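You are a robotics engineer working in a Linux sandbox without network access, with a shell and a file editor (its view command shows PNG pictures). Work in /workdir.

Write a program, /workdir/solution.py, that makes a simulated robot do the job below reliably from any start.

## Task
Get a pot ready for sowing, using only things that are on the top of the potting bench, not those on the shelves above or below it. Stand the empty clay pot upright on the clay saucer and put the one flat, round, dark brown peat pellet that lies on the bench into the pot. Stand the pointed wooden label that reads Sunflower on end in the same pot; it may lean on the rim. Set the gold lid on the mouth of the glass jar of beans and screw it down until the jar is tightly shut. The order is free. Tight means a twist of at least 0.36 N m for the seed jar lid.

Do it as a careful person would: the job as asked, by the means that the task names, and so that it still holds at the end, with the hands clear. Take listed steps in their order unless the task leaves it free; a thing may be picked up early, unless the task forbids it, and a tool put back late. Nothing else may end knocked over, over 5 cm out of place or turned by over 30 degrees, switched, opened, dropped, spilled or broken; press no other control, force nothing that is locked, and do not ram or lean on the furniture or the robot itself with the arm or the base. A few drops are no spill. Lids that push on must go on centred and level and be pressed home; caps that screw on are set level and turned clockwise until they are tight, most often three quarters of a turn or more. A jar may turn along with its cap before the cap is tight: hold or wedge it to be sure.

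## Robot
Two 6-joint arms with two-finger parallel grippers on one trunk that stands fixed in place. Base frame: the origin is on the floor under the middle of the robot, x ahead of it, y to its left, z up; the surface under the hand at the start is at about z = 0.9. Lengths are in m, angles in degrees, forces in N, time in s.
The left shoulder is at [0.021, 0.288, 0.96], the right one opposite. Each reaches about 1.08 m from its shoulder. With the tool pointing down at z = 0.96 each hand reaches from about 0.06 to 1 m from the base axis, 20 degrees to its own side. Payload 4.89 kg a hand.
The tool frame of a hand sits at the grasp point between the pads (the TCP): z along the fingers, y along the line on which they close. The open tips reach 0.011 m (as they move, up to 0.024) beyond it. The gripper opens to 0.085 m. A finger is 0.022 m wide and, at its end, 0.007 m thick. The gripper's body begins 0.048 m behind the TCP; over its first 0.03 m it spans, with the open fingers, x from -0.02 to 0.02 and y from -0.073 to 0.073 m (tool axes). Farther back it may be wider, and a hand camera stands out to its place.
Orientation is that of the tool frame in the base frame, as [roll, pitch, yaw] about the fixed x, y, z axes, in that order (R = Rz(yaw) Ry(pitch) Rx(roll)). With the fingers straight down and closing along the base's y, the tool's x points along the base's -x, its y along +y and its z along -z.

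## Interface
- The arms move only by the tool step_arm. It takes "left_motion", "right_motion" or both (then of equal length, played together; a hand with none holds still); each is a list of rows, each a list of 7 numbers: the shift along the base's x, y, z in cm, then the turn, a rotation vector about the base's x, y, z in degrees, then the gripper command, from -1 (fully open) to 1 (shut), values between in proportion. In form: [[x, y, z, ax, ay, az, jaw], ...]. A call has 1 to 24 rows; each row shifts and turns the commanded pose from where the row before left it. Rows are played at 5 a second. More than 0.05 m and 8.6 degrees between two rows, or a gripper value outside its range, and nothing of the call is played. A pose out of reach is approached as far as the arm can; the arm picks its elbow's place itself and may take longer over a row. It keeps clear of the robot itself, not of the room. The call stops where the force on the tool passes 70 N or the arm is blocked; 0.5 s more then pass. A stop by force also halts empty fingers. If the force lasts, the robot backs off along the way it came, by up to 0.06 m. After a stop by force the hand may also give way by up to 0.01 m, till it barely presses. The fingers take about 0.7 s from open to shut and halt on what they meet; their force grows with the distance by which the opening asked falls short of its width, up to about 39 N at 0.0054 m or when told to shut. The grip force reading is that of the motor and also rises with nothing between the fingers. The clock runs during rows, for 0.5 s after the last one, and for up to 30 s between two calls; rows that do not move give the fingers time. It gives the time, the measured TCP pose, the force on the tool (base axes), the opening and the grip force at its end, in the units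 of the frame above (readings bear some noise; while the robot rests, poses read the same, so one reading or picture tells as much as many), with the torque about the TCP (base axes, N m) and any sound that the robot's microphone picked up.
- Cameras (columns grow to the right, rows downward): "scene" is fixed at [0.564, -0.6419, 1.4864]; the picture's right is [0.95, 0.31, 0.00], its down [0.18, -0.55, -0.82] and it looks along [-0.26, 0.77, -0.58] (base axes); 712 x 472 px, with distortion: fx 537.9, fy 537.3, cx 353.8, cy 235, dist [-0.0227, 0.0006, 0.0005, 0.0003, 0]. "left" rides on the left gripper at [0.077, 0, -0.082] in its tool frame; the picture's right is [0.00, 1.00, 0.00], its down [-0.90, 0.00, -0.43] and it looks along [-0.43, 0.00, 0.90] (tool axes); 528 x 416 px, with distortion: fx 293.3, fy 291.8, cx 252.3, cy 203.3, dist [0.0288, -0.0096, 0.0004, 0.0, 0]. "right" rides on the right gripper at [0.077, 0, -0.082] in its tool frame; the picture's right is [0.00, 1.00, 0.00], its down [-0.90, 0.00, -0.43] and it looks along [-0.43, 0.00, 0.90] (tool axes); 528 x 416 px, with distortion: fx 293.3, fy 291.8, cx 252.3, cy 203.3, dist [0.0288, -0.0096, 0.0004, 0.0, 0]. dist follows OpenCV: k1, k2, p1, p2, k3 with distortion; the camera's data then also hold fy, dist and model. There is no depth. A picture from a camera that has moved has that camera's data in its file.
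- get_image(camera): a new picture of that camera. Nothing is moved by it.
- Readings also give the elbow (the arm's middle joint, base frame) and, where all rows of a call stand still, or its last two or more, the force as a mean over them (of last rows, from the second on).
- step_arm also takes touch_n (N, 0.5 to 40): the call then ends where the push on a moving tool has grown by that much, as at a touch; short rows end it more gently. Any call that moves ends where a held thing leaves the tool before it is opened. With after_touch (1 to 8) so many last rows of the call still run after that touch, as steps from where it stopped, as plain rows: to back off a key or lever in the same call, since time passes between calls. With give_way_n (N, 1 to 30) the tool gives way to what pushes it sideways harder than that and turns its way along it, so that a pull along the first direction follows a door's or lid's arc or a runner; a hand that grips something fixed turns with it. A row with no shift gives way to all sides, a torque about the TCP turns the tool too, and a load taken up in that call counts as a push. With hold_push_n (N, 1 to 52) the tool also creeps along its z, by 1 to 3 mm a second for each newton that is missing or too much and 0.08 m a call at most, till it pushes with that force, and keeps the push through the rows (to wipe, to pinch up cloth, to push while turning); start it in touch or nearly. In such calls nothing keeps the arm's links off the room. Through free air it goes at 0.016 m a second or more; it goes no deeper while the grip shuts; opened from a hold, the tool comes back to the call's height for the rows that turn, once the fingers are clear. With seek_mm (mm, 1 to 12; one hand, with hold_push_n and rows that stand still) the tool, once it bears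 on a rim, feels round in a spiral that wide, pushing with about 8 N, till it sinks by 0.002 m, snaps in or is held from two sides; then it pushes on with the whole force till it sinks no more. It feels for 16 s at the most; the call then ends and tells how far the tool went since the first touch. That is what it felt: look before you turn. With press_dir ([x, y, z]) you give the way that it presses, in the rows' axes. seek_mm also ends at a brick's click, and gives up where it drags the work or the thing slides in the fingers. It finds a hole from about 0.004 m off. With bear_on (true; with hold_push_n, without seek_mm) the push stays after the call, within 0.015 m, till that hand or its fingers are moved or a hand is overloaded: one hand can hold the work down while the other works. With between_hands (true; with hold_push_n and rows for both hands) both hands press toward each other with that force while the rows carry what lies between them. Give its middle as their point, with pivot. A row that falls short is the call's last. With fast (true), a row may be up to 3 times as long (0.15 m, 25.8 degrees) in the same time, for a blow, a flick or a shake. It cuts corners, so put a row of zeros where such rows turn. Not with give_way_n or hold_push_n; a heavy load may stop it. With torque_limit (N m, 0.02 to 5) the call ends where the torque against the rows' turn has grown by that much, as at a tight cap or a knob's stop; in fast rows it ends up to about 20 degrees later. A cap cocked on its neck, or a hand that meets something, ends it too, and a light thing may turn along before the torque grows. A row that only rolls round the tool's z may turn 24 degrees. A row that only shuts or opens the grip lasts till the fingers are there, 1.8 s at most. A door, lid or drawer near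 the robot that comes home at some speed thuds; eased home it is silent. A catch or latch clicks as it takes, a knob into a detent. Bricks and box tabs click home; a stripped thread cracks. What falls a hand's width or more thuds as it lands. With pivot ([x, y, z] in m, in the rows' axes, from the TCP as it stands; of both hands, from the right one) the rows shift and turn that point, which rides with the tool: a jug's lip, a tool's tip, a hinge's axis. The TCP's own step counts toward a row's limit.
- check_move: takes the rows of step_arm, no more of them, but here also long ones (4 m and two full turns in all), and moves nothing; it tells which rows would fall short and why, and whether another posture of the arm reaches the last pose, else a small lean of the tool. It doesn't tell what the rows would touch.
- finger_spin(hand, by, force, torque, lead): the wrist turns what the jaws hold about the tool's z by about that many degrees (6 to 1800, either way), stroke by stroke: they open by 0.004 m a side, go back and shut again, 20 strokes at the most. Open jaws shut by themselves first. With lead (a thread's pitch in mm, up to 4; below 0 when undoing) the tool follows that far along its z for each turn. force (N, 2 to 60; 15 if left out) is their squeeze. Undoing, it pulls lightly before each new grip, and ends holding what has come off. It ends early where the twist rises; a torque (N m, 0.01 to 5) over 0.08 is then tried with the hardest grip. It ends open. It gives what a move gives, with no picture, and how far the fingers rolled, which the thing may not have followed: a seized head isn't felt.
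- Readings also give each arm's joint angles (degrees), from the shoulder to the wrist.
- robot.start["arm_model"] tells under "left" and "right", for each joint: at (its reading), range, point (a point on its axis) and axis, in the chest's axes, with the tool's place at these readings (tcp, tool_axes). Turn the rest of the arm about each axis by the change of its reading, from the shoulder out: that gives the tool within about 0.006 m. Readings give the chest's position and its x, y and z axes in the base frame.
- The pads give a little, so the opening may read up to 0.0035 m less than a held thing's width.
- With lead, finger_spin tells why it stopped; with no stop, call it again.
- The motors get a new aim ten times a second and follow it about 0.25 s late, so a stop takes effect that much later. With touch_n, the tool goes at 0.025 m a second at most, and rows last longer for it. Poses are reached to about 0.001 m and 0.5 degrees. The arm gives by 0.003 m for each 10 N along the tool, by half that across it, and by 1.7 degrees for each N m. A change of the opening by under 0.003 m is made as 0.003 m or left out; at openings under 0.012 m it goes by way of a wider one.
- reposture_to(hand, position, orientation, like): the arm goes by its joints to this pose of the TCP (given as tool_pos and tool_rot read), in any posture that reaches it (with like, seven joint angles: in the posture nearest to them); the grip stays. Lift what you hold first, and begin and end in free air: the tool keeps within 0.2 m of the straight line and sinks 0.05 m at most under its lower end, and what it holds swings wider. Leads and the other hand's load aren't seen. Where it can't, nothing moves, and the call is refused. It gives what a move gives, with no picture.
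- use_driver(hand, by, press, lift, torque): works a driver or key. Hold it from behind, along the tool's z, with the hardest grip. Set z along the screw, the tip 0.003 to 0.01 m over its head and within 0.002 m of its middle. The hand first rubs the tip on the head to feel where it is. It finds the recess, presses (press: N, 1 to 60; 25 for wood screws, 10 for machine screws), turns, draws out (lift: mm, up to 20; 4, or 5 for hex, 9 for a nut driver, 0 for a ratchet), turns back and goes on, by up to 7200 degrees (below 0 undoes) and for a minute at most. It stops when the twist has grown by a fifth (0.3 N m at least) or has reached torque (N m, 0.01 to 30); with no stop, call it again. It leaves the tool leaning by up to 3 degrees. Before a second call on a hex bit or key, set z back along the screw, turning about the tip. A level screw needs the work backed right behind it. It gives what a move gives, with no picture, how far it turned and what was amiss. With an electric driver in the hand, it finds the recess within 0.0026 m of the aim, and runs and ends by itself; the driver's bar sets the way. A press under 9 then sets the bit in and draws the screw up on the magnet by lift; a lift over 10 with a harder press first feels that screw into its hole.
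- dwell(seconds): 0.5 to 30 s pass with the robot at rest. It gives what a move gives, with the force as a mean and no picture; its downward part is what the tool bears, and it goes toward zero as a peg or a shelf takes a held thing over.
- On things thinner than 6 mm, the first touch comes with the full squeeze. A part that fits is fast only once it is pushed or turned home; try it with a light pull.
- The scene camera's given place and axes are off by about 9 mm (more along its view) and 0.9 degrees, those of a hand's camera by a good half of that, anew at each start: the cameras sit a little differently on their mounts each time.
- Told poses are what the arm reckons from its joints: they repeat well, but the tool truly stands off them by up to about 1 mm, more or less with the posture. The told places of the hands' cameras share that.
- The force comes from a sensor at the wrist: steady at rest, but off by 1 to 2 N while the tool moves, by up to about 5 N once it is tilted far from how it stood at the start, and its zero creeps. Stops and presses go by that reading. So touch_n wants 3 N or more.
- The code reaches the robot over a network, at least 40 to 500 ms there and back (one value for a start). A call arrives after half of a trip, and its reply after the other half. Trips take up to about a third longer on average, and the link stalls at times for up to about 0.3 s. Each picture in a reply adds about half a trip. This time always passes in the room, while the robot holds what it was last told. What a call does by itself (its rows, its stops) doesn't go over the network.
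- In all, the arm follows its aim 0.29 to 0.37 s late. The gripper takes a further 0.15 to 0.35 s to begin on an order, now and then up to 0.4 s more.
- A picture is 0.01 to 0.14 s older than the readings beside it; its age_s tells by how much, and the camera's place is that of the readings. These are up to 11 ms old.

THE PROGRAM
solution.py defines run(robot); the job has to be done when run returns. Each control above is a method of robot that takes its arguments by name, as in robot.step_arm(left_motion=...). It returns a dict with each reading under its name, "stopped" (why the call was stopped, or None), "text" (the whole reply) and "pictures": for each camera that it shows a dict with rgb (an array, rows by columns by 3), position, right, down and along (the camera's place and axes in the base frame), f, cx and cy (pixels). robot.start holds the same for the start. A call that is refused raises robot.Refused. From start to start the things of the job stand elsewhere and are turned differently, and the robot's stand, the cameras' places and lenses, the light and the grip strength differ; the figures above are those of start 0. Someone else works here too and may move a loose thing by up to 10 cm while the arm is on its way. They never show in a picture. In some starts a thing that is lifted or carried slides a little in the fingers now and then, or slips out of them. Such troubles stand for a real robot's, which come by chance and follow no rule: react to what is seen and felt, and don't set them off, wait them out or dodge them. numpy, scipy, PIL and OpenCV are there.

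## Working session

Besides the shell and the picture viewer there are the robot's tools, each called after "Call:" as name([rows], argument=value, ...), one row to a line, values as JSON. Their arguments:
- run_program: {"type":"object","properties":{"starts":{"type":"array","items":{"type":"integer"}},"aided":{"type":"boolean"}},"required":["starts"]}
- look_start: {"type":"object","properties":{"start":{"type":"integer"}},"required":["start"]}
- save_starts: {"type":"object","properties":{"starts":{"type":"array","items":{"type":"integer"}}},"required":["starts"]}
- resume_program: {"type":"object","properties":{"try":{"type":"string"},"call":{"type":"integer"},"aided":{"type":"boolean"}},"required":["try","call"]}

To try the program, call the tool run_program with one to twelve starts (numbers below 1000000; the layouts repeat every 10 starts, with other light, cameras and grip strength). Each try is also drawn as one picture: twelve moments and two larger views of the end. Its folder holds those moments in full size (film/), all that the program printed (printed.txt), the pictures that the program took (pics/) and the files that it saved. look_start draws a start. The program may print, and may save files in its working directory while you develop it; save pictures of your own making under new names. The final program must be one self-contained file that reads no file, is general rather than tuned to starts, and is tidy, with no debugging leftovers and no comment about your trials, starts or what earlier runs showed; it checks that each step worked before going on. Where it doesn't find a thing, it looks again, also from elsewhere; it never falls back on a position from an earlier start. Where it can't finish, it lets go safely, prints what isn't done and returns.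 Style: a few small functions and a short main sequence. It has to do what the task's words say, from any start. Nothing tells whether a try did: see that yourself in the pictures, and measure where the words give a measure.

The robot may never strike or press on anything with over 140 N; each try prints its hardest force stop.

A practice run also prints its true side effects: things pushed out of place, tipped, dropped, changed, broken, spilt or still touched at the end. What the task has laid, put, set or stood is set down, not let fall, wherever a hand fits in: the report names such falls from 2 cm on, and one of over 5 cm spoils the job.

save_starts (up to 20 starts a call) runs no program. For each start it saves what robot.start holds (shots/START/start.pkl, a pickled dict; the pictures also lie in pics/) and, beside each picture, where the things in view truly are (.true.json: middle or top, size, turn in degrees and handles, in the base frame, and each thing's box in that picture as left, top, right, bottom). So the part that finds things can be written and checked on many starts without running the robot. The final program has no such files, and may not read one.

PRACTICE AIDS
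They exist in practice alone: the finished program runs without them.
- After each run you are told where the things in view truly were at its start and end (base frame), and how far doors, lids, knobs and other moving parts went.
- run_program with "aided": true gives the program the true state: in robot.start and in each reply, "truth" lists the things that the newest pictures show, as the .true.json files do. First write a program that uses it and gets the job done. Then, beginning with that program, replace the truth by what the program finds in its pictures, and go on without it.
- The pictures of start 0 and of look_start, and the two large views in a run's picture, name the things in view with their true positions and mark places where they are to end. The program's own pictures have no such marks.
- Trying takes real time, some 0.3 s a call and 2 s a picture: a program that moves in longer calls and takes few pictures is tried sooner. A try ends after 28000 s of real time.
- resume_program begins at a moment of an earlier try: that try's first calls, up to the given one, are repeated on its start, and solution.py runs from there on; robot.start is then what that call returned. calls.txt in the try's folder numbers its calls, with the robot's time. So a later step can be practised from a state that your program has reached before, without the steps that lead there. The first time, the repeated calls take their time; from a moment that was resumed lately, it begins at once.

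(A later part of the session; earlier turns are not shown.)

Call:
run_program(starts=[0,1,2,7,9], aided=true)

```text
start 0: the program ran to its end; ended at 1043 s after 571 calls; force stops 0; side effects: peat pellet is still touched; clay pot is still touched; picture: runs/009_start0/film.png
truly, at the start (base frame, m): clay pot middle [0.355, -0.059, 0.937], turned -105.0 degrees; clay saucer middle [0.583, -0.063, 0.907], turned 156.0 degrees; peat pellet middle [0.458, 0.039, 0.904], turned -153.0 degrees; plant label middle [0.401, -0.202, 0.901], turned -90.0 degrees; seed jar middle [0.547, 0.082, 0.944], turned -62.0 degrees; seed jar lid middle [0.45, 0.25, 0.906], turned -180.0 degrees; heat mat dial middle [0.712, 0.258, 0.94], turned to -60.0 degrees (shut -60.0, open 60.0); seedling tray middle [0.46, 0.47, 0.934], turned -180.0 degrees; garden trowel middle [0.478, -0.38, 0.913], turned -172.0 degrees
truly, at the end (base frame, m): clay pot middle [0.341, -0.401, 1.119], turned -90.0 degrees; clay saucer middle [0.583, -0.063, 0.907], turned 156.0 degrees; peat pellet middle [0.341, -0.401, 1.14], turned -158.0 degrees; plant label middle [0.401, -0.202, 0.901], turned -90.0 degrees; seed jar middle [0.546, 0.081, 0.944], turned -78.0 degrees; garden trowel middle [0.478, -0.38, 0.913], turned -172.0 degrees; seedling tray middle [0.46, 0.47, 0.934], turned -180.0 degrees; seed pouch middle [0.43, -0.58, 0.901], its own corners [[0.467, -0.512, 0.9], [0.382, -0.519, 0.9], [0.393, -0.648, 0.9], [0.478, -0.641, 0.9]], 100% lying open; hand brush middle [0.52, -0.67, 0.939], turned -180.0 degrees; seed jar lid middle [0.546, 0.081, 0.987], turned 95.0 degrees
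truly, parts that move: heat mat dial turns from -60 (shut) to 60 (open) degrees: -60 at the start, -60 to -60 on the way, -60 at the end; bag sealer press arm turns from -32 (shut) to 0 (open) degrees: -32 at the start, -32 to -32 on the way, -32 at the end
Setback: the pot is not to be seen
Setback: the pot was not found
Setback: the pot was not found
Setback: the pot was not found
Setback: the pot was not found
Setback: the pot was not found
Setback: the pot was not found
Not in place: label.
calls 571 pics 183 real 1870 cpu 38

start 1: the program ran to its end; ended at 718 s after 431 calls; force stops 0; side effects: none; picture: runs/009_start1/film.png
truly, at the start (base frame, m): clay pot middle [0.319, -0.152, 0.937], turned -49.0 degrees; clay saucer middle [0.678, 0.051, 0.907], turned -108.0 degrees; peat pellet middle [0.601, -0.06, 0.904], turned -12.0 degrees; plant label middle [0.556, -0.304, 0.901], turned 149.0 degrees; seed jar middle [0.461, -0.095, 0.944], turned 11.0 degrees; peat pellet middle [0.724, 0.058, 1.364], turned -90.0 degrees; peat pellet middle [0.722, -0.039, 1.364], turned -92.0 degrees; seed jar lid middle [0.4, 0.2, 0.906], turned -180.0 degrees; garden trowel middle [0.428, -0.43, 0.913], turned -172.0 degrees; heat mat dial middle [0.662, 0.208, 0.94], turned to -60.0 degrees (shut -60.0, open 60.0); spider plant middle [0.739, -0.223, 0.975], turned -180.0 degrees; bag sealer press arm middle [0.654, -0.6, 1.065], turned to -32.0 degrees (shut -32.0, open 0.0); heat mat middle [0.68, 0.348, 0.916], turned -90.0 degrees; bag sealer middle [0.66, -0.54, 0.945], turned 180.0 degrees
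truly, at the end (base frame, m): clay pot middle [0.681, 0.051, 0.942], turned -41.0 degrees; clay saucer middle [0.678, 0.051, 0.907], turned -107.0 degrees; peat pellet middle [0.681, 0.051, 0.915], turned 4.0 degrees; plant label middle [0.556, -0.304, 0.901], turned 146.0 degrees; seed jar middle [0.462, -0.096, 0.944], turned 12.0 degrees; seedling tray middle [0.41, 0.42, 0.934], turned -180.0 degrees; garden trowel middle [0.428, -0.43, 0.913], turned -172.0 degrees; seed pouch middle [0.38, -0.63, 0.901], its own corners [[0.417, -0.562, 0.9], [0.332, -0.569, 0.9], [0.343, -0.698, 0.9], [0.428, -0.691, 0.9]], 100% lying open; seed jar lid middle [0.462, -0.096, 0.985], turned 159.0 degrees; bag sealer press arm middle [0.654, -0.6, 1.065], turned to -32.0 degrees (shut -32.0, open 0.0); hand brush middle [0.47, -0.72, 0.939], turned -180.0 degrees; heat mat dial middle [0.662, 0.208, 0.94], turned to -60.0 degrees (shut -60.0, open 60.0); bag sealer middle [0.66, -0.54, 0.945], turned 180.0 degrees; heat mat middle [0.68, 0.348, 0.916], turned -90.0 degrees
truly, parts that move: heat mat dial turns from -60 (shut) to 60 (open) degrees: -60 at the start, -60 to -60 on the way, -60 at the end; bag sealer press arm turns from -32 (shut) to 0 (open) degrees: -32 at the start, -32 to -32 on the way, -32 at the end
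Setback: the pot is not to be seen
Setback: the pot is not to be seen
Setback: the pot is not to be seen
Setback: the pot is not to be seen
Setback: the pot is not to be seen
Setback: the pot is not to be seen
Not in place: label.
calls 431 pics 111 real 1153 cpu 36

start 2: the program ran to its end; ended at 890 s after 506 calls; force stops 0; side effects: peat pellet is still touched; clay pot is still touched; picture: runs/009_start2/film.png
truly, at the start (base frame, m): clay pot middle [0.406, 0.022, 0.937], turned -81.0 degrees; clay saucer middle [0.649, 0.083, 0.907], turned 159.0 degrees; peat pellet middle [0.512, -0.067, 0.904], turned 32.0 degrees; plant label middle [0.394, -0.173, 0.901], turned -180.0 degrees; seed jar middle [0.358, 0.228, 0.944], turned 119.0 degrees; garden trowel middle [0.478, -0.33, 0.913], turned -172.0 degrees; bag sealer press arm middle [0.704, -0.5, 1.065], turned to -32.0 degrees (shut -32.0, open 0.0); seed jar lid middle [0.45, 0.3, 0.906], turned 180.0 degrees; bag sealer middle [0.71, -0.44, 0.945], turned 180.0 degrees; seed pouch middle [0.43, -0.53, 0.901], its own corners [[0.467, -0.462, 0.9], [0.382, -0.469, 0.9], [0.393, -0.598, 0.9], [0.478, -0.591, 0.9]], 100% lying open; spider plant middle [0.789, -0.123, 0.975], turned 180.0 degrees; hand brush middle [0.52, -0.62, 0.939], turned 180.0 degrees; bag sealer plug middle [0.94, -0.33, 1.1], turned -90.0 degrees
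truly, at the end (base frame, m): clay pot middle [0.34, -0.401, 1.119], turned -90.0 degrees; clay saucer middle [0.649, 0.083, 0.907], turned 159.0 degrees; peat pellet middle [0.34, -0.401, 1.141], turned 22.0 degrees; plant label middle [0.394, -0.173, 0.901], turned -180.0 degrees; seed jar middle [0.358, 0.226, 0.944], turned 118.0 degrees; seed jar lid middle [0.358, 0.226, 0.985], turned 127.0 degrees; garden trowel middle [0.478, -0.33, 0.913], turned -172.0 degrees; seedling tray middle [0.46, 0.52, 0.934], turned 180.0 degrees; seed pouch middle [0.43, -0.53, 0.901], its own corners [[0.467, -0.462, 0.9], [0.382, -0.469, 0.9], [0.393, -0.598, 0.9], [0.478, -0.591, 0.9]], 100% lying open; hand brush middle [0.52, -0.62, 0.939], turned 180.0 degrees; bag sealer press arm middle [0.704, -0.5, 1.065], turned to -32.0 degrees (shut -32.0, open 0.0); heat mat dial middle [0.712, 0.308, 0.94], turned to -60.0 degrees (shut -60.0, open 60.0); bag sealer middle [0.71, -0.44, 0.945], turned 180.0 degrees
truly, parts that move: bag sealer press arm turns from -32 (shut) to 0 (open) degrees: -32 at the start, -32 to -32 on the way, -32 at the end; heat mat dial turns from -60 (shut) to 60 (open) degrees: -60 at the start, -60 to -60 on the way, -60 at the end; seed chest radish drawer slides from 0 (shut) to 125 (open) mm: 0 at the start, 0 to 0 on the way, 0 at the end
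Setback: the pot is not to be seen
Setback: the pot was not found
Setback: the pot was not found
Setback: the pot was not found
Setback: the pot was not found
Setback: the pot was not found
Setback: the pot was not found
Not in place: label.
calls 506 pics 183 real 1597 cpu 39

start 7: the program ran to its end; ended at 837 s after 510 calls; force stops 0; side effects: peat pellet is still touched; clay pot is still touched; picture: runs/009_start7/film.png
truly, at the start (base frame, m): clay pot middle [0.485, 0.014, 0.937], turned 160.0 degrees; clay saucer middle [0.62, -0.03, 0.907], turned 180.0 degrees; peat pellet middle [0.385, -0.2, 0.904], turned -119.0 degrees; plant label middle [0.494, -0.152, 0.901], turned 71.0 degrees; seed jar middle [0.652, 0.165, 0.944], turned -50.0 degrees; garden trowel middle [0.478, -0.33, 0.913], turned -172.0 degrees; seed jar lid middle [0.45, 0.3, 0.906], turned -180.0 degrees; peat pellet middle [0.774, 0.158, 1.364], turned -90.0 degrees; peat pellet middle [0.772, 0.061, 1.364], turned -92.0 degrees; peat pellet middle [0.782, 0.109, 1.364], turned -94.0 degrees
truly, at the end (base frame, m): clay pot middle [0.341, -0.401, 1.119], turned 30.0 degrees; clay saucer middle [0.62, -0.03, 0.907], turned 180.0 degrees; peat pellet middle [0.341, -0.401, 1.14], turned -157.0 degrees; plant label middle [0.494, -0.152, 0.901], turned 71.0 degrees; seed jar middle [0.653, 0.167, 0.944], turned -51.0 degrees; garden trowel middle [0.478, -0.33, 0.913], turned -172.0 degrees; seedling tray middle [0.46, 0.52, 0.934], turned -180.0 degrees; seed pouch middle [0.43, -0.53, 0.901], its own corners [[0.467, -0.462, 0.9], [0.382, -0.469, 0.9], [0.393, -0.598, 0.9], [0.478, -0.591, 0.9]], 100% lying open; hand brush middle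 [0.52, -0.62, 0.939], turned -180.0 degrees; bag sealer press arm middle [0.704, -0.5, 1.065], turned to -32.0 degrees (shut -32.0, open 0.0); seed jar lid middle [0.653, 0.167, 0.985], turned -142.0 degrees; heat mat dial middle [0.712, 0.308, 0.94], turned to -60.0 degrees (shut -60.0, open 60.0); bag sealer middle [0.71, -0.44, 0.945], turned 180.0 degrees
truly, parts that move: bag sealer press arm turns from -32 (shut) to 0 (open) degrees: -32 at the start, -32 to -32 on the way, -32 at the end; heat mat dial turns from -60 (shut) to 60 (open) degrees: -60 at the start, -60 to -60 on the way, -60 at the end
Setback: the pot is not to be seen
Setback: the pot was not found
Setback: the pot was not found
Setback: the pot was not found
Setback: the pot was not found
Setback: the pot was not found
Setback: the pot was not found
Not in place: label.
calls 510 pics 186 real 1448 cpu 40

start 9: the program ran to its end; ended at 517 s after 322 calls; force stops 0; side effects: none; picture: runs/009_start9/film.png
truly, at the start (base frame, m): clay pot middle [0.419, -0.111, 0.937], turned 23.0 degrees; clay saucer middle [0.577, -0.174, 0.907], turned -16.0 degrees; peat pellet middle [0.544, -0.026, 0.904], turned 71.0 degrees; plant label middle [0.582, -0.328, 0.901], turned -17.0 degrees; seed jar middle [0.756, 0.086, 0.944], turned 175.0 degrees; garden trowel middle [0.477, -0.431, 0.913], turned -172.0 degrees; seed jar lid middle [0.45, 0.2, 0.906], turned 180.0 degrees; peat pellet middle [0.772, -0.04, 1.364], turned -92.0 degrees; spider plant middle [0.789, -0.223, 0.975], turned 180.0 degrees; peat pellet middle [0.774, 0.058, 1.364], turned -90.0 degrees; bag sealer press arm middle [0.704, -0.6, 1.065], turned to -32.0 degrees (shut -32.0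, open 0.0); peat pellet middle [0.782, 0.009, 1.364], turned -94.0 degrees; peat pellet middle [0.825, -0.04, 1.364], turned -93.0 degrees
truly, at the end (base frame, m): clay pot middle [0.578, -0.175, 0.942], turned 30.0 degrees; clay saucer middle [0.577, -0.174, 0.907], turned -16.0 degrees; plant label middle [0.561, -0.254, 0.901], turned -172.0 degrees; seed jar middle [0.756, 0.085, 0.944], turned 175.0 degrees; seedling tray middle [0.46, 0.42, 0.934], turned 180.0 degrees; garden trowel middle [0.477, -0.431, 0.913], turned -172.0 degrees; seed pouch middle [0.43, -0.63, 0.901], its own corners [[0.466, -0.562, 0.9], [0.382, -0.569, 0.9], [0.393, -0.699, 0.9], [0.478, -0.691, 0.9]], 100% lying open; hand brush middle [0.519, -0.72, 0.939], turned 180.0 degrees; bag sealer press arm middle [0.704, -0.6, 1.065], turned to -32.0 degrees (shut -32.0, open 0.0)
truly, parts that move: bag sealer press arm turns from -32 (shut) to 0 (open) degrees: -32 at the start, -32 to -32 on the way, -32 at the end; heat mat dial turns from -60 (shut) to 60 (open) degrees: -60 at the start, -60 to -60 on the way, -60 at the end
Setback: the pot is not to be seen
Setback: stopped in row 3 (right hand): the held thing left the tool; the commanded pose is now the measured one
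Setback: the pot is not to be seen
Setback: stopped in row 4 (right hand): the held thing left the tool; the commanded pose is now the measured one
Setback: no room to take the label
Setback: no room to take the label
Not in place: label.
calls 322 pics 78 real 807 cpu 29
```

```bash
cd /workdir && cat > lg.sh <<'E'
#!/bin/sh
# lg.sh run from-pattern to-pattern [max]
awk -v a="$2" -v b="$3" '!on && $0~a {on=1; print; next} on && $0~b {print; exit} on {print}' runs/$1/log.txt | sed 's/^ *//; s/stopped in row \([0-9]*\) ([a-z]* hand): the force on the tool changed.*/TOUCH\1/; s/np.float64//g; s/  */ /g; s/\[ /[/g; s/ \]/]/g' | cut -c1-${W:-150} | head -${4:-80}
E
chmod +x lg.sh; for s in 0 1 7; do ./lg.sh 009_start$s "> close_on pellet" "> let_go" 30 | tail -n +8 | grep -v "notice\|= seen" | head -16; echo; done
```

```text
* pellet (0.501, 0.01, 0.951, -158.0, 3)
#219 t403 r n4 [0.5691 -0.0095 1.0299] [-9.6 -9.5] dev [0.4 -0.3 -0.2] w 0.038 F [0.1, -0.5, -0.1] Tz 0.02 
* pellet (0.566, -0.009, 1.001, -163.0, 9)
#220 t405 r n4 [0.641 -0.0611 1.0222] [-0.1 -12.3] dev [-0.1 0.5 0.] w 0.0376 F [-0.1, -0.7, -0.1] Tz 0.02 
* pellet (0.637, -0.061, 0.993, -161.0, 12)
#221 image 31
#222 t407 r n2 [0.6309 -0.0614 1.0254] [-6.4 -8.9] dev [-0.3 0.5 -0.4] w 0.0376 F [0.0, -0.5, -0.4] Tz 0.02 
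* pellet (0.628, -0.061, 0.997, -167.0, 9)
#223 t408 r n1 [0.6152 -0.0623 1.0269] [-11.3 -5.4] dev [0.1 -0.2 -0.2] w 0.0376 F [0.2, -0.8, -0.5] Tz 0.01 
* pellet (0.614, -0.062, 1.0, -172.0, 5)
#224 t410 r n3 [0.5831 -0.0622 1.0224] [-30. 0.3] dev [-0.1 -0.4 0.2] w 0.0376 F [0.3, -0.3, -0.6] Tz 0.01 
* pellet (0.584, -0.063, 0.997, 169.0, 1)
#225 t413 r n22 {'touch_n': 3.0} [0.5835 -0.0619 0.9806] [-30. 0.2] dev [0.1 -0.4 44.3] w 0.0376 F [-0.2, -0.6, 0.5] Tz 0.02 TOUCH13
* pellet (0.584, -0.062, 0.955, 169.0, 1)
#226 t414 r n1 [0.5832 -0.0618 0.982] [-29.9 -0.1] dev [-0.3 0.1 -0.6] w 0.0376 F [0.7, 0.2, -0.1] Tz 0.01 
* pellet (0.584, -0.062, 0.957, 169.0, 0)

#144 t232 r n3 [0.5946 0.003 0.9652] [89.5 -12.3] dev [0.2 -0.4 0.2] w 0.0389 F [1.4, 0.6, 0.4] Tz -0.01 
* pellet (0.595, 0.0, 0.936, -13.0, 12)
#145 t234 r n5 [0.6054 0.0467 1.0271] [61.2 -11.9] dev [0.3 -0.9 -0.3] w 0.0389 F [0.6, 0.9, -0.2] Tz -0.01 
* pellet (0.604, 0.044, 0.998, -41.0, 12)
#146 t236 r n5 [0.6786 0.1102 1.0231] [90.2 -12.] dev [-0.5 -0.2 0.8] w 0.0389 F [0.5, 0.7, 0.2] Tz 0.0 
* pellet (0.679, 0.106, 0.994, -12.0, 12)
#147 image 30
#148 t237 r n4 [0.6795 0.0504 1.0212] [109.8 -0.1] dev [-0.4 -1. 0.] w 0.0389 F [-0.2, 0.9, 0.1] Tz 0.02 
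* pellet (0.68, 0.051, 0.997, 7.0, 0)
#149 t240 r n22 {'touch_n': 3.0} [0.6796 0.0509 0.9916] [109.7 0.2] dev [-0.1 -1.3 55.1] w 0.0389 F [-0.5, 1.0, 1.2] Tz 0.01 TOUCH10
* pot (0.68, 0.052, 0.905, -41.0, 0)
* saucer (0.678, 0.051, 0.9, -107.0, 0)
* pellet (0.68, 0.052, 0.967, 7.0, 1)
#150 t241 r n1 [0.6806 0.0507 0.9934] [109.7 0.2] dev [1. -0.2 -0.2] w 0.0389 F [1.1, 0.4, -0.2] Tz 0.02 
* pellet (0.681, 0.051, 0.969, 7.0, 1)
> release [(0.6793855107501043), (0.0511839601709525), 0.911, 0.0]

* pellet (0.483, -0.123, 0.928, -119.0, 0)
#160 t258 r n6 [0.5803 -0.053 1.0326] [41.7 0.1] dev [0.5 -1. 0.6] w 0.0372 F [0.0, 0.3, 0.2] Tz -0.01 
* pellet (0.581, -0.053, 1.008, -117.0, 0)
#161 t260 r n5 [0.6654 0.0085 1.0215] [40. -12.] dev [0.6 -0.4 0.1] w 0.0372 F [0.4, -0.6, 0.1] Tz -0.05 
* pellet (0.663, 0.006, 0.992, -118.0, 12)
#162 image 34
#163 t262 r n3 [0.6529 -0.0073 1.0276] [54.3 -7.7] dev [0.6 -0.9 0.5] w 0.0372 F [0.4, 0.0, 0.1] Tz -0.04 
* pellet (0.652, -0.009, 1.0, -104.0, 8)
#164 t262 r n1 [0.6428 -0.0123 1.0262] [59.8 -6.8] dev [0.5 -0.4 0.8] w 0.0372 F [0.4, -0.6, -0.7] Tz -0.03 
* pellet (0.642, -0.014, 0.998, -98.0, 7)
#165 t264 r n2 [0.6205 -0.0305 1.0217] [69.6 -0.1] dev [0.5 -1. 0.5] w 0.0372 F [0.6, 0.0, 0.1] Tz -0.01 
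* pellet (0.621, -0.03, 0.997, -89.0, 0)
#166 t267 r n22 {'touch_n': 3.0} [0.6208 -0.0303 0.9807] [69.5 0.2] dev [0.7 -1.3 44.7] w 0.0372 F [0.0, -0.6, 1.7] Tz 0.0 TOUCH13
* pellet (0.621, -0.03, 0.956, -89.0, 0)
#167 t268 r n1 [0.6209 -0.0305 0.9828] [69.5 0.2] dev [0.1 -0.2 0.1] w 0.0372 F [0.4, -0.4, 0.0] Tz -0.01 
* pellet (0.621, -0.03, 0.958, -89.0, 0)
```

```bash
cd /workdir && ./lg.sh 009_start0 "> seat_lid" "> stand_pot" 200 | awk '/^#/{printf "\n%s", $0; next} {printf " %s", $0}' | sed 's/dev \[[^]]*\] //' | cut -c1-175
```

```text
 > seat_lid
#65 t119 l n23 {'touch_n': 4.0} [0.5467 0.0826 1.0106] [30.2 0.] w 0.058 F [-0.1, 0.0, 0.6] Tz 0.0 TOUCH15 * lid (0.548, 0.083, 0.988, 170.0, 0)
#66 t128 l n5 {'hold_push_n': 8, 'seek_mm': 5} [0.5468 0.0791 1.0058] [29.5 -0.4] w 0.058 F [0.1, 1.1, 0.9] Tz 0.01 stopped in row * pot (0.363, -0.076, 0.9, -118.0, 1) * jar 
#67 t130 l n1 [0.5468 0.0793 1.0058] [29.5 -0.4] w 0.0677 F [-0.4, 0.8, 0.3] Tz 0.01  * pot (0.363, -0.076, 0.9, -118.0, 0) * lid (0.547, 0.08, 0.981, 169.0, 1) > screw_down
#68 t131 l n1 [0.5467 0.0826 1.0047] [30. -0.] w 0.0677 F [-0.8, -0.2, 0.5] Tz 0.01  * jar (0.547, 0.081, 0.9, -62.0, 1)
#69 t133 l n1 [0.5469 0.0822 1.0058] [29.9 0.1] w 0.058 F [1.1, -5.2, 1.2] Tz 0.03  * jar (0.546, 0.082, 0.9, -62.0, 0) * lid (0.546, 0.081, 0.981, 169.0, 0)
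#70 t135 l n3 [0.547 0.0818 1.0057] [18.3 0.1] w 0.058 F [0.9, -2.9, 1.4] Tz 0.08  * jar (0.546, 0.082, 0.9, -62.0, 1) * lid (0.546, 0.081, 0.981, 158.0, 1)
#71 t136 l n3 [0.547 0.0817 1.0056] [6.2 0.1] w 0.058 F [0.9, -3.5, 1.4] Tz 0.07  * lid (0.546, 0.081, 0.981, 146.0, 1)
#72 t138 l n3 [0.5469 0.0817 1.0055] [-5.8 0.] w 0.058 F [0.5, -3.5, 1.8] Tz 0.07  * lid (0.546, 0.081, 0.981, 134.0, 1)
#73 t139 l n3 [0.5467 0.082 1.0053] [-17.6 -0.] w 0.058 F [1.3, -5.9, 0.8] Tz 0.07  * jar (0.546, 0.082, 0.9, -62.0, 0) * lid (0.546, 0.082, 0.981, 122.0, 0)
#74 t141 l n3 [0.5464 0.0814 1.0053] [-29.8 0.2] w 0.058 F [0.9, -3.9, 1.5] Tz 0.07  * jar (0.546, 0.082, 0.9, -62.0, 1) * lid (0.546, 0.082, 0.981, 110.0, 1)
#75 t143 l n1 [0.5468 0.0805 1.0052] [-29.8 0.2] w 0.068 F [0.1, -0.5, -0.2] Tz 0.02  * pot (0.363, -0.077, 0.9, -119.0, 0) * jar (0.547, 0.08, 0.9, -62.0, 1) * lid (0.547, 0.
#76 t146 l n9 [0.5457 0.0857 1.0035] [29.6 -0.1] w 0.068 F [-0.5, -0.3, -0.1] Tz 0.02  * jar (0.547, 0.081, 0.9, -62.0, 1)
#77 t148 l n1 [0.5468 0.0838 1.0056] [29.5 -0.3] w 0.0572 F [2.0, -8.0, 4.9] Tz 0.04  * jar (0.546, 0.083, 0.9, -62.0, 0) * lid (0.545, 0.083, 0.981, 110.0, 0)
#78 t150 l n3 [0.5467 0.0834 1.0056] [17.8 0.] w 0.0572 F [2.7, -8.8, 5.7] Tz 0.09  * jar (0.545, 0.083, 0.9, -62.0, 1) * lid (0.545, 0.083, 0.981, 99.0, 1)
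#79 t151 l n3 [0.5465 0.0833 1.0055] [5.9 0.2] w 0.0572 F [1.9, -8.6, 4.9] Tz 0.1  * lid (0.545, 0.083, 0.981, 87.0, 1)
#80 t152 l n3 [0.5467 0.083 1.0054] [-6.3 0.2] w 0.0572 F [2.2, -8.2, 4.9] Tz 0.09  * lid (0.545, 0.083, 0.98, 74.0, 1)
#81 t154 l n3 [0.5466 0.0828 1.0053] [-18.2 0.3] w 0.0572 F [1.4, -8.5, 5.1] Tz 0.08  * lid (0.545, 0.083, 0.98, 63.0, 1)
#82 t156 l n3 [0.546 0.0827 1.0052] [-30.1 0.5] w 0.0572 F [2.1, -10.2, 4.6] Tz 0.09  * lid (0.544, 0.083, 0.98, 51.0, 1)
#83 t158 l n1 [0.5466 0.0807 1.0051] [-30.2 0.5] w 0.0684 F [0.2, 0.1, -0.1] Tz 0.01  * jar (0.547, 0.081, 0.9, -63.0, 1) * lid (0.546, 0.08, 0.98, 50.0, 1)
#84 t161 l n9 [0.5457 0.0879 1.0011] [29.9 -0.6] w 0.0688 F [0.4, -3.1, 0.5] Tz -0.07  * jar (0.546, 0.081, 0.9, -62.0, 1) * lid (0.546, 0.081, 0.981, 88.0, 1)
#85 t163 l n1 [0.5469 0.0858 1.0039] [30. -0.6] w 0.0576 F [4.3, -9.9, 4.0] Tz 0.08  * jar (0.545, 0.083, 0.9, -62.0, 1) * lid (0.544, 0.084, 0.981, 88.0, 1)
#86 t165 l n3 [0.5469 0.0853 1.0039] [18.2 -0.3] w 0.0576 F [3.9, -10.8, 5.0] Tz 0.12  * jar (0.545, 0.084, 0.9, -62.0, 2) * lid (0.543, 0.084, 0.98, 77.0, 1)
#87 t166 l n3 [0.5473 0.0848 1.0037] [6.4 -0.3] w 0.0576 F [2.1, -11.4, 7.3] Tz 0.11  * jar (0.545, 0.084, 0.9, -62.0, 1) * lid (0.544, 0.084, 0.98, 65.0, 1)
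#88 t168 l n3 [0.5471 0.0844 1.0037] [-5.6 -0.1] w 0.0576 F [3.4, -13.2, 6.4] Tz 0.12  * jar (0.545, 0.084, 0.9, -62.0, 2) * lid (0.543, 0.085, 0.98, 53.0, 2)
#89 t169 l n3 [0.5466 0.084 1.0038] [-17.5 -0.] w 0.0576 F [3.2, -15.8, 3.8] Tz 0.11  * jar (0.544, 0.084, 0.9, -62.0, 2) * lid (0.543, 0.085, 0.98, 41.0, 2)
#90 t171 l n3 [0.5464 0.0835 1.0037] [-29.7 -0.] w 0.0576 F [2.4, -16.9, 5.9] Tz 0.13  * jar (0.545, 0.085, 0.9, -62.0, 2) * lid (0.543, 0.085, 0.98, 29.0, 2)
#91 t174 l n1 [0.5473 0.0811 1.0035] [-29.5 0.2] w 0.0684 F [-0.6, -0.6, -0.3] Tz 0.02  * jar (0.546, 0.081, 0.9, -63.0, 2) * lid (0.545, 0.081, 0.98, 29.0, 2)
#92 t177 l n9 [0.5454 0.0889 1.0011] [29.4 -1.] w 0.0691 F [1.2, -5.8, 1.3] Tz -0.08  * jar (0.546, 0.082, 0.9, -62.0, 1) * lid (0.546, 0.082, 0.981, 91.0, 1)
#93 t179 l n1 [0.5462 0.0865 1.003] [29.5 -0.9] w 0.058 F [4.5, -12.0, 6.3] Tz 0.01  * jar (0.544, 0.084, 0.9, -62.0, 2) * lid (0.543, 0.084, 0.98, 91.0, 2)
#94 t180 l n3 [0.5463 0.0861 1.003] [17.9 -0.6] w 0.058 F [4.7, -13.9, 5.9] Tz 0.13  * lid (0.543, 0.085, 0.98, 80.0, 2)
#95 t182 l n3 [0.5463 0.086 1.0028] [5.7 -0.5] w 0.058 F [5.1, -15.2, 5.9] Tz 0.14  * jar (0.544, 0.084, 0.9, -63.0, 2) * lid (0.543, 0.085, 0.98, 68.0, 2)
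#96 t183 l n3 [0.5459 0.0856 1.0028] [-5.9 -0.2] w 0.058 F [4.8, -16.2, 6.0] Tz 0.08  * jar (0.544, 0.085, 0.899, -62.0, 3) * lid (0.542, 0.086, 0.98, 56.0, 3)
#97 t185 l n3 [0.5453 0.085 1.0027] [-17.9 -0.1] w 0.058 F [3.7, -18.2, 6.7] Tz 0.16  * lid (0.542, 0.086, 0.98, 44.0, 3)
#98 t186 l n3 [0.5456 0.0848 1.0025] [-29.3 -0.2] w 0.058 F [2.5, -19.2, 6.6] Tz 0.15  * jar (0.544, 0.085, 0.9, -62.0, 3) * lid (0.543, 0.086, 0.98, 33.0, 3)
#99 t188 l n3 [0.5455 0.0852 1.0026] [-30. -0.1] w 0.058 F [2.9, -19.6, 7.0] Tz 0.16  * lid (0.542, 0.087, 0.98, 32.0, 3)
#100 t191 l n1 [0.5457 0.0821 1.0029] [-29.8 -0.1] w 0.068 F [-0.3, -0.6, -0.6] Tz 0.01  * jar (0.546, 0.081, 0.9, -63.0, 2) * lid (0.544, 0.081, 0.979, 32.0, 2)
#101 t194 l n9 [0.546 0.0896 0.9995] [28.9 -0.8] w 0.0688 F [2.0, -6.5, 0.9] Tz -0.06  * jar (0.546, 0.082, 0.9, -62.0, 0) * lid (0.545, 0.082, 0.981, 97.0, 0)
#102 t196 l n1 [0.5471 0.0872 1.0032] [29.1 -0.7] w 0.0576 F [3.4, -12.3, 6.4] Tz 0.02  * jar (0.544, 0.084, 0.9, -62.0, 1) * lid (0.543, 0.084, 0.98, 99.0, 1)
#103 t197 l n3 [0.5472 0.0867 1.0032] [17.6 -0.5] w 0.0576 F [4.8, -14.8, 7.8] Tz 0.15  * jar (0.544, 0.084, 0.9, -63.0, 2) * lid (0.543, 0.085, 0.98, 88.0, 1)
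#104 t199 l n3 [0.5471 0.0862 1.0031] [6.1 -0.2] w 0.0576 F [4.8, -16.8, 8.0] Tz 0.15  * lid (0.543, 0.085, 0.98, 76.0, 2)
#105 t200 l n3 [0.5467 0.0857 1.0031] [-5.7 -0.] w 0.0576 F [5.3, -18.2, 7.5] Tz 0.16  * jar (0.544, 0.085, 0.9, -63.0, 2) * lid (0.542, 0.086, 0.98, 65.0, 2)
#106 t202 l n3 [0.5467 0.0854 1.0031] [-16.8 0.2] w 0.0576 F [4.1, -19.7, 8.2] Tz 0.15  * lid (0.542, 0.086, 0.98, 53.0, 2)
#107 t203 l n3 [0.5466 0.0851 1.003] [-28.3 0.3] w 0.0576 F [2.1, -18.7, 9.2] Tz 0.1  * jar (0.544, 0.085, 0.9, -62.0, 2) * lid (0.542, 0.087, 0.98, 42.0, 2)
#108 t205 l n3 [0.5466 0.0849 1.003] [-30.5 0.3] w 0.0576 F [2.6, -19.9, 8.5] Tz 0.08  * jar (0.544, 0.086, 0.9, -62.0, 2) * lid (0.542, 0.087, 0.98, 40.0, 2)
#109 t208 l n1 [0.5471 0.0816 1.0032] [-30.5 0.4] w 0.0688 F [0.0, 0.0, -0.2] Tz 0.01  * jar (0.546, 0.081, 0.9, -63.0, 2) * lid (0.544, 0.081, 0.98, 40.0, 2)
#110 t210 l n9 [0.5456 0.0908 0.9999] [29.4 -1.] w 0.07 F [3.6, -7.5, 2.6] Tz -0.07  * pot (0.363, -0.077, 0.9, -118.0, 0) * jar (0.546, 0.083, 0.9, -62.0, 0) * lid (0.545, 0.
#111 t213 l n1 [0.5468 0.088 1.0037] [29.6 -1.1] w 0.0576 F [7.9, -15.1, 9.9] Tz 0.05  * jar (0.544, 0.084, 0.9, -62.0, 2) * lid (0.543, 0.085, 0.981, 108.0, 1)
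#112 t214 l n3 [0.5468 0.0875 1.0038] [17.9 -0.8] w 0.0576 F [6.4, -17.0, 11.7] Tz 0.15  * jar (0.543, 0.085, 0.9, -63.0, 2) * lid (0.542, 0.085, 0.98, 96.0, 2)
#113 t216 l n3 [0.5469 0.087 1.0038] [6.5 -0.5] w 0.0576 F [6.6, -19.3, 11.6] Tz 0.17  * lid (0.542, 0.086, 0.98, 85.0, 2)
#114 t217 l n3 [0.5465 0.0866 1.0037] [-4.3 -0.1] w 0.0576 F [6.7, -20.2, 11.9] Tz 0.17  * lid (0.542, 0.086, 0.98, 74.0, 2)
#115 t219 l n3 [0.5465 0.0862 1.0037] [-15.6 0.] w 0.0576 F [5.7, -22.3, 11.3] Tz 0.18  * jar (0.543, 0.086, 0.9, -63.0, 2) * lid (0.542, 0.087, 0.98, 63.0, 2)
#116 t220 l n3 [0.5463 0.0854 1.0038] [-26.6 0.1] w 0.0576 F [4.3, -23.6, 12.5] Tz 0.18  * lid (0.542, 0.087, 0.98, 52.0, 2)
#117 t222 l n3 [0.546 0.0854 1.0038] [-30.2 0.2] w 0.0576 F [4.1, -24.3, 12.1] Tz 0.17  * jar (0.543, 0.086, 0.9, -63.0, 3) * lid (0.542, 0.087, 0.98, 48.0, 3)
#118 t225 l n1 [0.5468 0.082 1.004] [-30.1 0.5] w 0.068 F [-0.1, 0.0, -0.1] Tz 0.02  * jar (0.546, 0.081, 0.9, -63.0, 2) * lid (0.544, 0.081, 0.98, 48.0, 2)
#119 t228 l n9 [0.5458 0.0913 0.9988] [29.3 -1.8] w 0.07 F [4.5, -8.3, 8.2] Tz -0.15  * jar (0.545, 0.083, 0.9, -62.0, 1) * lid (0.545, 0.083, 0.981, 116.0, 0)
#120 t230 l n1 [0.5463 0.0885 1.0019] [29.9 -1.6] w 0.058 F [8.0, -17.3, 14.4] Tz 0.08  * jar (0.544, 0.085, 0.9, -63.0, 1) * lid (0.543, 0.085, 0.981, 117.0, 1)
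#121 t231 l n3 [0.5463 0.0875 1.002] [17.9 -1.3] w 0.058 F [6.8, -18.9, 13.5] Tz 0.15  * jar (0.543, 0.085, 0.9, -63.0, 2) * lid (0.542, 0.085, 0.98, 105.0, 1)
#122 t233 l n3 [0.546 0.087 1.0021] [6.6 -0.9] w 0.058 F [8.2, -20.5, 13.6] Tz 0.15  * lid (0.542, 0.086, 0.98, 94.0, 2)
#123 t234 l n3 [0.546 0.0865 1.002] [-5. -0.7] w 0.058 F [6.6, -22.1, 14.2] Tz 0.15  * jar (0.543, 0.086, 0.9, -63.0, 2) * lid (0.541, 0.086, 0.98, 82.0, 2)
#124 t236 l n3 [0.5458 0.086 1.0019] [-16.5 -0.5] w 0.058 F [5.8, -23.6, 14.2] Tz 0.16  * lid (0.541, 0.087, 0.98, 70.0, 2)
#125 t237 l n3 [0.5455 0.0857 1.0019] [-27.9 -0.6] w 0.058 F [4.0, -25.2, 14.9] Tz 0.17  * lid (0.542, 0.087, 0.98, 59.0, 2)
#126 t239 l n3 [0.5451 0.0861 1.002] [-29.9 -0.4] w 0.058 F [4.9, -25.8, 14.9] Tz 0.16  * jar (0.543, 0.087, 0.9, -63.0, 3) * lid (0.541, 0.088, 0.98, 57.0, 3)
#127 t242 l n1 [0.5462 0.0822 1.0022] [-29.9 -0.1] w 0.068 F [-1.3, 0.6, -0.5] Tz 0.02  * jar (0.546, 0.081, 0.9, -64.0, 2) * lid (0.544, 0.081, 0.98, 57.0, 2)
#128 t245 l n9 [0.5466 0.0925 0.9969] [29.5 -1.3] w 0.0697 F [7.5, -6.7, 7.3] Tz -0.21  * pot (0.362, -0.078, 0.9, -118.0, 0) * jar (0.544, 0.084, 0.9, -63.0, 1) * lid (0.544,
#129 t247 l n1 [0.547 0.0896 1.0008] [29.8 -1.3] w 0.0572 F [8.0, -15.1, 13.9] Tz 0.06  * jar (0.543, 0.085, 0.899, -63.0, 2) * lid (0.541, 0.086, 0.981, 131.0, 2)
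#130 t248 l n3 [0.5472 0.0887 1.0008] [18. -1.] w 0.0572 F [8.9, -19.2, 12.8] Tz 0.23  * jar (0.542, 0.085, 0.899, -63.0, 3) * lid (0.541, 0.086, 0.98, 119.0, 3)
#131 t250 l n3 [0.5466 0.0879 1.0011] [8.6 -0.5] w 0.0572 F [8.2, -20.2, 13.4] Tz 0.22  * lid (0.54, 0.087, 0.98, 110.0, 3)
#132 t252 l n3 [0.5466 0.0874 1.001] [-1.1 -0.4] w 0.0572 F [5.9, -22.6, 16.3] Tz 0.2  * jar (0.542, 0.086, 0.899, -63.0, 3) * lid (0.54, 0.087, 0.98, 100.0, 3)
#133 t253 l n3 [0.5464 0.0869 1.001] [-11.4 -0.4] w 0.0572 F [6.5, -24.0, 15.7] Tz 0.18  * jar (0.542, 0.086, 0.899, -64.0, 4) * lid (0.54, 0.088, 0.98, 90.0, 4)
#134 t254 l n3 [0.5457 0.0866 1.0009] [-22.1 -0.3] w 0.0572 F [5.0, -26.9, 16.3] Tz 0.23  * jar (0.542, 0.087, 0.899, -64.0, 4) * lid (0.539, 0.089, 0.98, 79.0, 4)
#135 t256 l n3 [0.5453 0.0864 1.0008] [-29.7 -0.3] w 0.0572 F [5.3, -26.6, 16.6] Tz 0.19  * jar (0.541, 0.087, 0.899, -65.0, 4) * lid (0.539, 0.089, 0.98, 71.0, 4)
#136 t259 l n1 [0.5461 0.0824 1.0013] [-29.7 0.2] w 0.068 F [-0.2, 0.1, -0.5] Tz 0.0 
```

```bash
cd /workdir && for s in 0 7 9; do ./lg.sh 009_start$s "> drop_pellet" "> stand_label" 300 | grep -B3 -A6 "> release" | head -10; done; for s in 0 1 2 7 9; do echo "-- $s"; ./lg.sh 009_start$s "> hold_jar" "> screw_down" 300 | grep -A2 "seen jar\|TOUCH\|seek\|w 0.05[0-9]* .*Tz" | grep "seen jar\|TOUCH\|seek\|\* jar" | sed 's/dev \[[^]]*\] //' | cut -c1-100; grep -A1 "> screw_down" runs/009_start$s/log.txt >/dev/null; grep -m1 "^ *= [0-9]" runs/009_start$s/log.txt; done
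```

```text
* pellet (0.584, -0.062, 0.955, 169.0, 1)
#226 t414 r n1 [0.5832 -0.0618 0.982] [-29.9 -0.1] dev [-0.3 0.1 -0.6] w 0.0376 F [0.7, 0.2, -0.1] Tz 0.01 
* pellet (0.584, -0.062, 0.957, 169.0, 0)
> release [(0.5832877199937986), (-0.06194118226466142), 0.911, 0.0]
#227 t420 r n1 [0.5831 -0.0617 0.9823] [-29.9 -0.2] dev [-0.4 0.2 -0.3] w 0.0392 F [0.2, -0.1, -0.5] Tz 0.01 
* pot (0.583, -0.062, 0.905, -121.0, 0)
* pellet (0.584, -0.062, 0.958, 170.0, 0)
#228 t422 r n3 [0.5833 -0.0618 1.0216] [-29.9 -0.1] dev [-0.2 0.1 -0.7] w 0.038 F [-0.4, 0.0, -1.4] Tz 0.0 
* pot (0.583, -0.062, 0.944, -120.0, 0)
* pellet (0.584, -0.062, 0.996, 170.0, 0)
* pellet (0.621, -0.03, 0.956, -89.0, 0)
#167 t268 r n1 [0.6209 -0.0305 0.9828] [69.5 0.2] dev [0.1 -0.2 0.1] w 0.0372 F [0.4, -0.4, 0.0] Tz -0.01 
* pellet (0.621, -0.03, 0.958, -89.0, 0)
> release [(0.6205508116201361), (-0.02990792077164673), 0.911, 0.0]
#168 t272 r n1 [0.6209 -0.0305 0.9828] [69.5 0.2] dev [0.1 -0.2 0.1] w 0.04 F [0.4, -0.5, 0.4] Tz -0.01 
* saucer (0.62, -0.03, 0.9, 180.0, 0)
#169 t273 r n3 [0.6205 -0.0304 1.0215] [69.5 0.2] dev [-0.3 -0.1 -0.4] w 0.0388 F [0.3, -0.2, -1.3] Tz -0.03 
* pot (0.621, -0.03, 0.943, 100.0, 0)
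* pellet (0.621, -0.03, 0.996, -89.0, 0)
#170 t279 r n1 [0.6208 -0.0301 1.0217] [69.6 -0.1] dev [0. 0.2 -0.2] w 0.04 F [0.6, -0.5, -1.3] Tz -0.02 
* pellet (0.579, -0.173, 0.968, 100.0, 0)
#164 t265 r n1 [0.5784 -0.1746 0.9945] [60. 0.2] dev [0.1 0. -0.1] w 0.0396 F [0.5, -0.1, -0.2] Tz 0.0 
* pellet (0.579, -0.173, 0.97, 100.0, 0)
> release [(0.5777083443523652), (-0.17522624334811343), 0.911, 0.0]
#165 t266 r n1 [0.5784 -0.1747 0.9947] [60. -0.2] dev [0.1 -0.1 0.1] w 0.0453 F [0.6, -0.3, 0.3] Tz 0.0 
* pellet (0.579, -0.174, 0.911, 97.0, 0)
#166 t267 r n2 [0.5783 -0.1753 1.0218] [60. -0.1] dev [0. -0.7 -0.1] w 0.0453 F [0.4, -0.2, -0.3] Tz 0.0 
* pot (0.578, -0.175, 0.905, 30.0, 0)
* pellet (0.578, -0.174, 0.911, 99.0, 0)
#167 t269 r n1 [0.5783 -0.1754 1.0218] [60. -0.1] dev [0. -0.8 -0.1] w 0.0852 F [0.5, 0.1, -0.3] Tz 0.0 
-- 0
= seen jar [0.546 0.0823 0.9 0.] fit 0.97 seen 1.00 err [-1. 0.3]
* jar (0.547, 0.083, 0.9, -62.0, 0)
#65 t119 l n23 {'touch_n': 4.0} [0.5467 0.0826 1.0106] [30.2 0.] w 0.058 F [-0.1, 0.0, 0.6] Tz 0.0 T
#66 t128 l n5 {'hold_push_n': 8, 'seek_mm': 5} [0.5468 0.0791 1.0058] [29.5 -0.4] w 0.058 F [0.1, 1.
* jar (0.547, 0.08, 0.9, -62.0, 1)
    = 694.5
-- 1
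= seen jar [0.4622 -0.0946 0.9 0.] fit 0.97 seen 1.00 err [1.2 0.4]
* jar (0.463, -0.095, 0.9, 11.0, 0)
#66 t111 l n23 {'touch_n': 4.0} [0.4641 -0.0948 1.0095] [-80.1 -0.] w 0.0581 F [0.3, -0.5, 0.4] Tz 0
#67 t124 l n5 {'hold_push_n': 8, 'seek_mm': 5} [0.4621 -0.0972 1.0051] [-79.2 -0.8] w 0.0581 F [0.5,
* jar (0.462, -0.097, 0.9, 12.0, 2)
    = 264.25
-- 2
= seen jar [0.3588 0.2261 0.9 0.] fit 0.92 seen 1.00 err [0.8 -1.9]
* jar (0.36, 0.227, 0.9, 118.0, 0)
#69 t115 l n23 {'touch_n': 4.0} [0.3597 0.225 1.0106] [-90.1 -0.2] w 0.0578 F [-0.2, -0.2, 0.8] Tz 0
#70 t126 l n5 {'hold_push_n': 8, 'seek_mm': 5} [0.3566 0.2249 1.0044] [-90. -0.1] w 0.0578 F [-0.2, 
* jar (0.358, 0.226, 0.9, 118.0, 1)
    = 314.0
-- 7
= seen jar [0.6527 0.1648 0.9 0.] fit 0.97 seen 1.00 err [0.7 -0.2]
#73 t133 l n24 {'touch_n': 4.0} [0.653 0.166 1.0041] [150.4 0.2] w 0.0576 F [-0.3, -0.3, -0.4] Tz -0
    = 266.5
-- 9
= seen jar [0.7574 0.0868 0.9 0.] fit 0.97 seen 1.00 err [1.4 0.8]
#72 t127 l n23 {'touch_n': 4.0} [0.7573 0.0864 1.013] [-110.2 0.1] w 0.0576 F [-0.1, -0.2, 0.4] Tz 0
#73 t130 l n5 {'hold_push_n': 8, 'seek_mm': 5} [0.7571 0.0855 1.0066] [-110.3 0.] w 0.0576 F [-0.6, 
    = 266.0
```

```bash
cd /workdir && W=135 ./lg.sh 009_start9 "> stand_label" "ZZZ" 400 | sed 's/dev \[[^]]*\] //' | grep -v "> notice" | awk 'NR<14 || (NR>40 && NR<100)' | head -70
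```

```text
> stand_label
> reach_for label
> locate label (0.0, 0.0)
#170 t272 r n5 [0.5781 -0.3396 1.0219] [60.1 0.] w 0.0852 F [0.1, 0.6, -0.5] Tz 0.0 
#171 image 35
= seen label [0.5817 -0.3293 0.9 162.6292] fit 1.00 seen 1.00 err [-0.3 -1.3]
= seen label [0.5817 -0.3293 0.9 162.6292] fit 1.00 seen 1.00 err [-0.3 -1.3]
> locate label (0.0, 0.0)
#172 t274 r n2 [0.5821 -0.3287 0.9638] [60.2 -0.1] w 0.0852 F [0.3, 0.4, 0.6] Tz 0.01 
#173 image 36
= seen label [0.5813 -0.3294 0.9 162.5656] fit 1.00 seen 1.00 err [-0.7 -1.4]
= seen label [0.5813 -0.3294 0.9 162.5656] fit 1.00 seen 1.00 err [-0.7 -1.4]
#174 t275 r n1 [0.582 -0.3288 0.964] [59.9 -0.1] w 0.03 F [-0.1, 0.0, 0.3] Tz 0.01 
#190 t304 r n11 [0.5675 -0.1583 1.1019] [119.9 0.1] w 0.018 F [0.4, 0.1, -0.1] Tz 0.0 
* label (0.585, -0.189, 1.078, 120.0, 0)
#191 image 40
#192 t306 r n8 [0.5586 -0.1716 1.102] [170.1 0.2] w 0.018 F [0.6, -0.1, 0.1] Tz 0.01 
* label (0.594, -0.177, 1.074, 170.0, 3)
#193 image 41
* label (0.594, -0.178, 1.074, 170.0, 3)
#194 t312 r n24 [0.563 -0.1837 1.102] [4.1 0.] w 0.018 F [0.2, 0.2, 0.2] Tz -0.02 
* label (0.527, -0.186, 1.074, 4.0, 2)
#195 t317 r n18 [0.5667 -0.1923 1.1019] [-120. 0.] w 0.018 F [-0.1, 0.1, 0.1] Tz 0.0 
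* label (0.584, -0.161, 1.068, -120.0, 6)
#196 image 42
#197 t320 r n11 [0.5908 -0.1899 1.1019] [-50.4 0.] w 0.018 F [-0.2, -0.5, -0.2] Tz -0.01 
* label (0.568, -0.162, 1.068, -50.0, 6)
#198 image 43
! Setback the pot is not to be seen
! Setback the pot is not to be seen
! Setback the pot is not to be seen
> let_go
#199 t322 r n4 [0.5943 -0.2398 1.035] [-34.8 -0.2] w 0.018 F [0.0, 0.0, 0.1] Tz 0.0 
* label (0.565, -0.219, 1.001, -35.0, 6)
#200 t324 r n4 [0.6071 -0.3034 0.968] [-21.2 -0.] w 0.018 F [-0.3, 0.4, 0.3] Tz -0.01 
* label (0.574, -0.29, 0.934, -21.0, 6)
#201 t325 r n2 [0.6156 -0.34 0.9451] [-17.1 0.2] w 0.018 F [0.1, 0.2, 0.2] Tz 0.02 
* label (0.582, -0.329, 0.911, -17.0, 6)
#202 t327 r n7 {'touch_n': 4.0} [0.6158 -0.3399 0.9267] [-17.2 0.1] w 0.0081 F [-0.1, 0.1, 1.4] Tz 0.01 stopped in r
* label (0.579, -0.336, 0.9, -20.0, 0)
> release [(0.6158), (-0.3399), 0.9, (162.8)]
#203 t328 r n1 [0.6158 -0.3399 0.9267] [-17.2 0.1] w 0.03 F [0.0, 0.2, 0.4] Tz 0.01 
* label (0.579, -0.337, 0.9, -21.0, 0)
#204 t330 r n7 [0.6161 -0.3398 1.0219] [-17.2 0.2] w 0.03 F [-0.1, -0.1, 0.1] Tz 0.0 
#205 t332 r n1 [0.6161 -0.3398 1.0218] [-17.2 0.2] w 0.0852 F [0.0, 0.0, -0.2] Tz 0.0 
> let_go
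> search ['pot']
#206 t335 r n7 [0.34 -0.4008 1.1597] [-0.1 0.1] w 0.0852 F [0.2, 0.2, 0.0] Tz 0.01 
#207 t337 l n2 [0.3794 0.3206 1.1703] [-0.2 0.1] w 0.0852 F [-0.2, 0.3, -0.1] Tz 0.02 
#208 image 44
#209 t339 l n4 [0.5402 0.3001 1.1695] [0.2 -0.3] w 0.0852 F [-0.3, 0.2, 0.2] Tz 0.02 
#210 image 45
#211 t341 l n6 [0.5401 0.0395 1.1701] [-0. -0.1] w 0.0852 F [0.1, -0.2, 0.0] Tz 0.02 
#212 image 46
#213 t344 l n4 [0.3801 0.0395 1.1707] [-0.2 0.1] w 0.0852 F [-0.2, 0.0, -0.1] Tz 0.02 
#214 image 47
= {'jar': array([0.7575, 0.0867, 0.9 , 0.]), 'saucer': array([0.5767, -0.1755, 0.9 , 0.]), 'lid': array([0.7571, 0.0855, 0.982 , 0.]), 
> stand_label
#215 t347 l n9 [0.3394 0.4006 1.1605] [0.2 0.3] w 0.0852 F [0.1, -0.3, -0.5] Tz 0.01 
> reach_for label
> locate label (0.0, 0.0)
#216 t350 r n7 [0.6155 -0.3399 1.0218] [-0.1 0.1] w 0.0852 F [0.5, 0.2, 0.4] Tz 0.0 
#217 image 48
= seen label [0.5785 -0.3372 0.9 159.1805] fit 0.97 seen 1.00 err [-0.5 -0.2]
#218 t352 r n3 [0.5784 -0.3373 1.0221] [20.3 -0.] w 0.0852 F [0.9, 0.3, 0.5] Tz 0.01 
#219 image 49
= seen label [0.5784 -0.3374 0.9 159.1337] fit 1.00 seen 1.00 err [-0.6 -0.4]
= seen label [0.5784 -0.3374 0.9 159.1337] fit 1.00 seen 1.00 err [-0.6 -0.4]
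> locate label (0.0, 0.0)
#220 t353 r n2 [0.5783 -0.3371 0.9639] [10. -0.1] w 0.0852 F [0.5, 0.3, 0.8] Tz 0.01 
```

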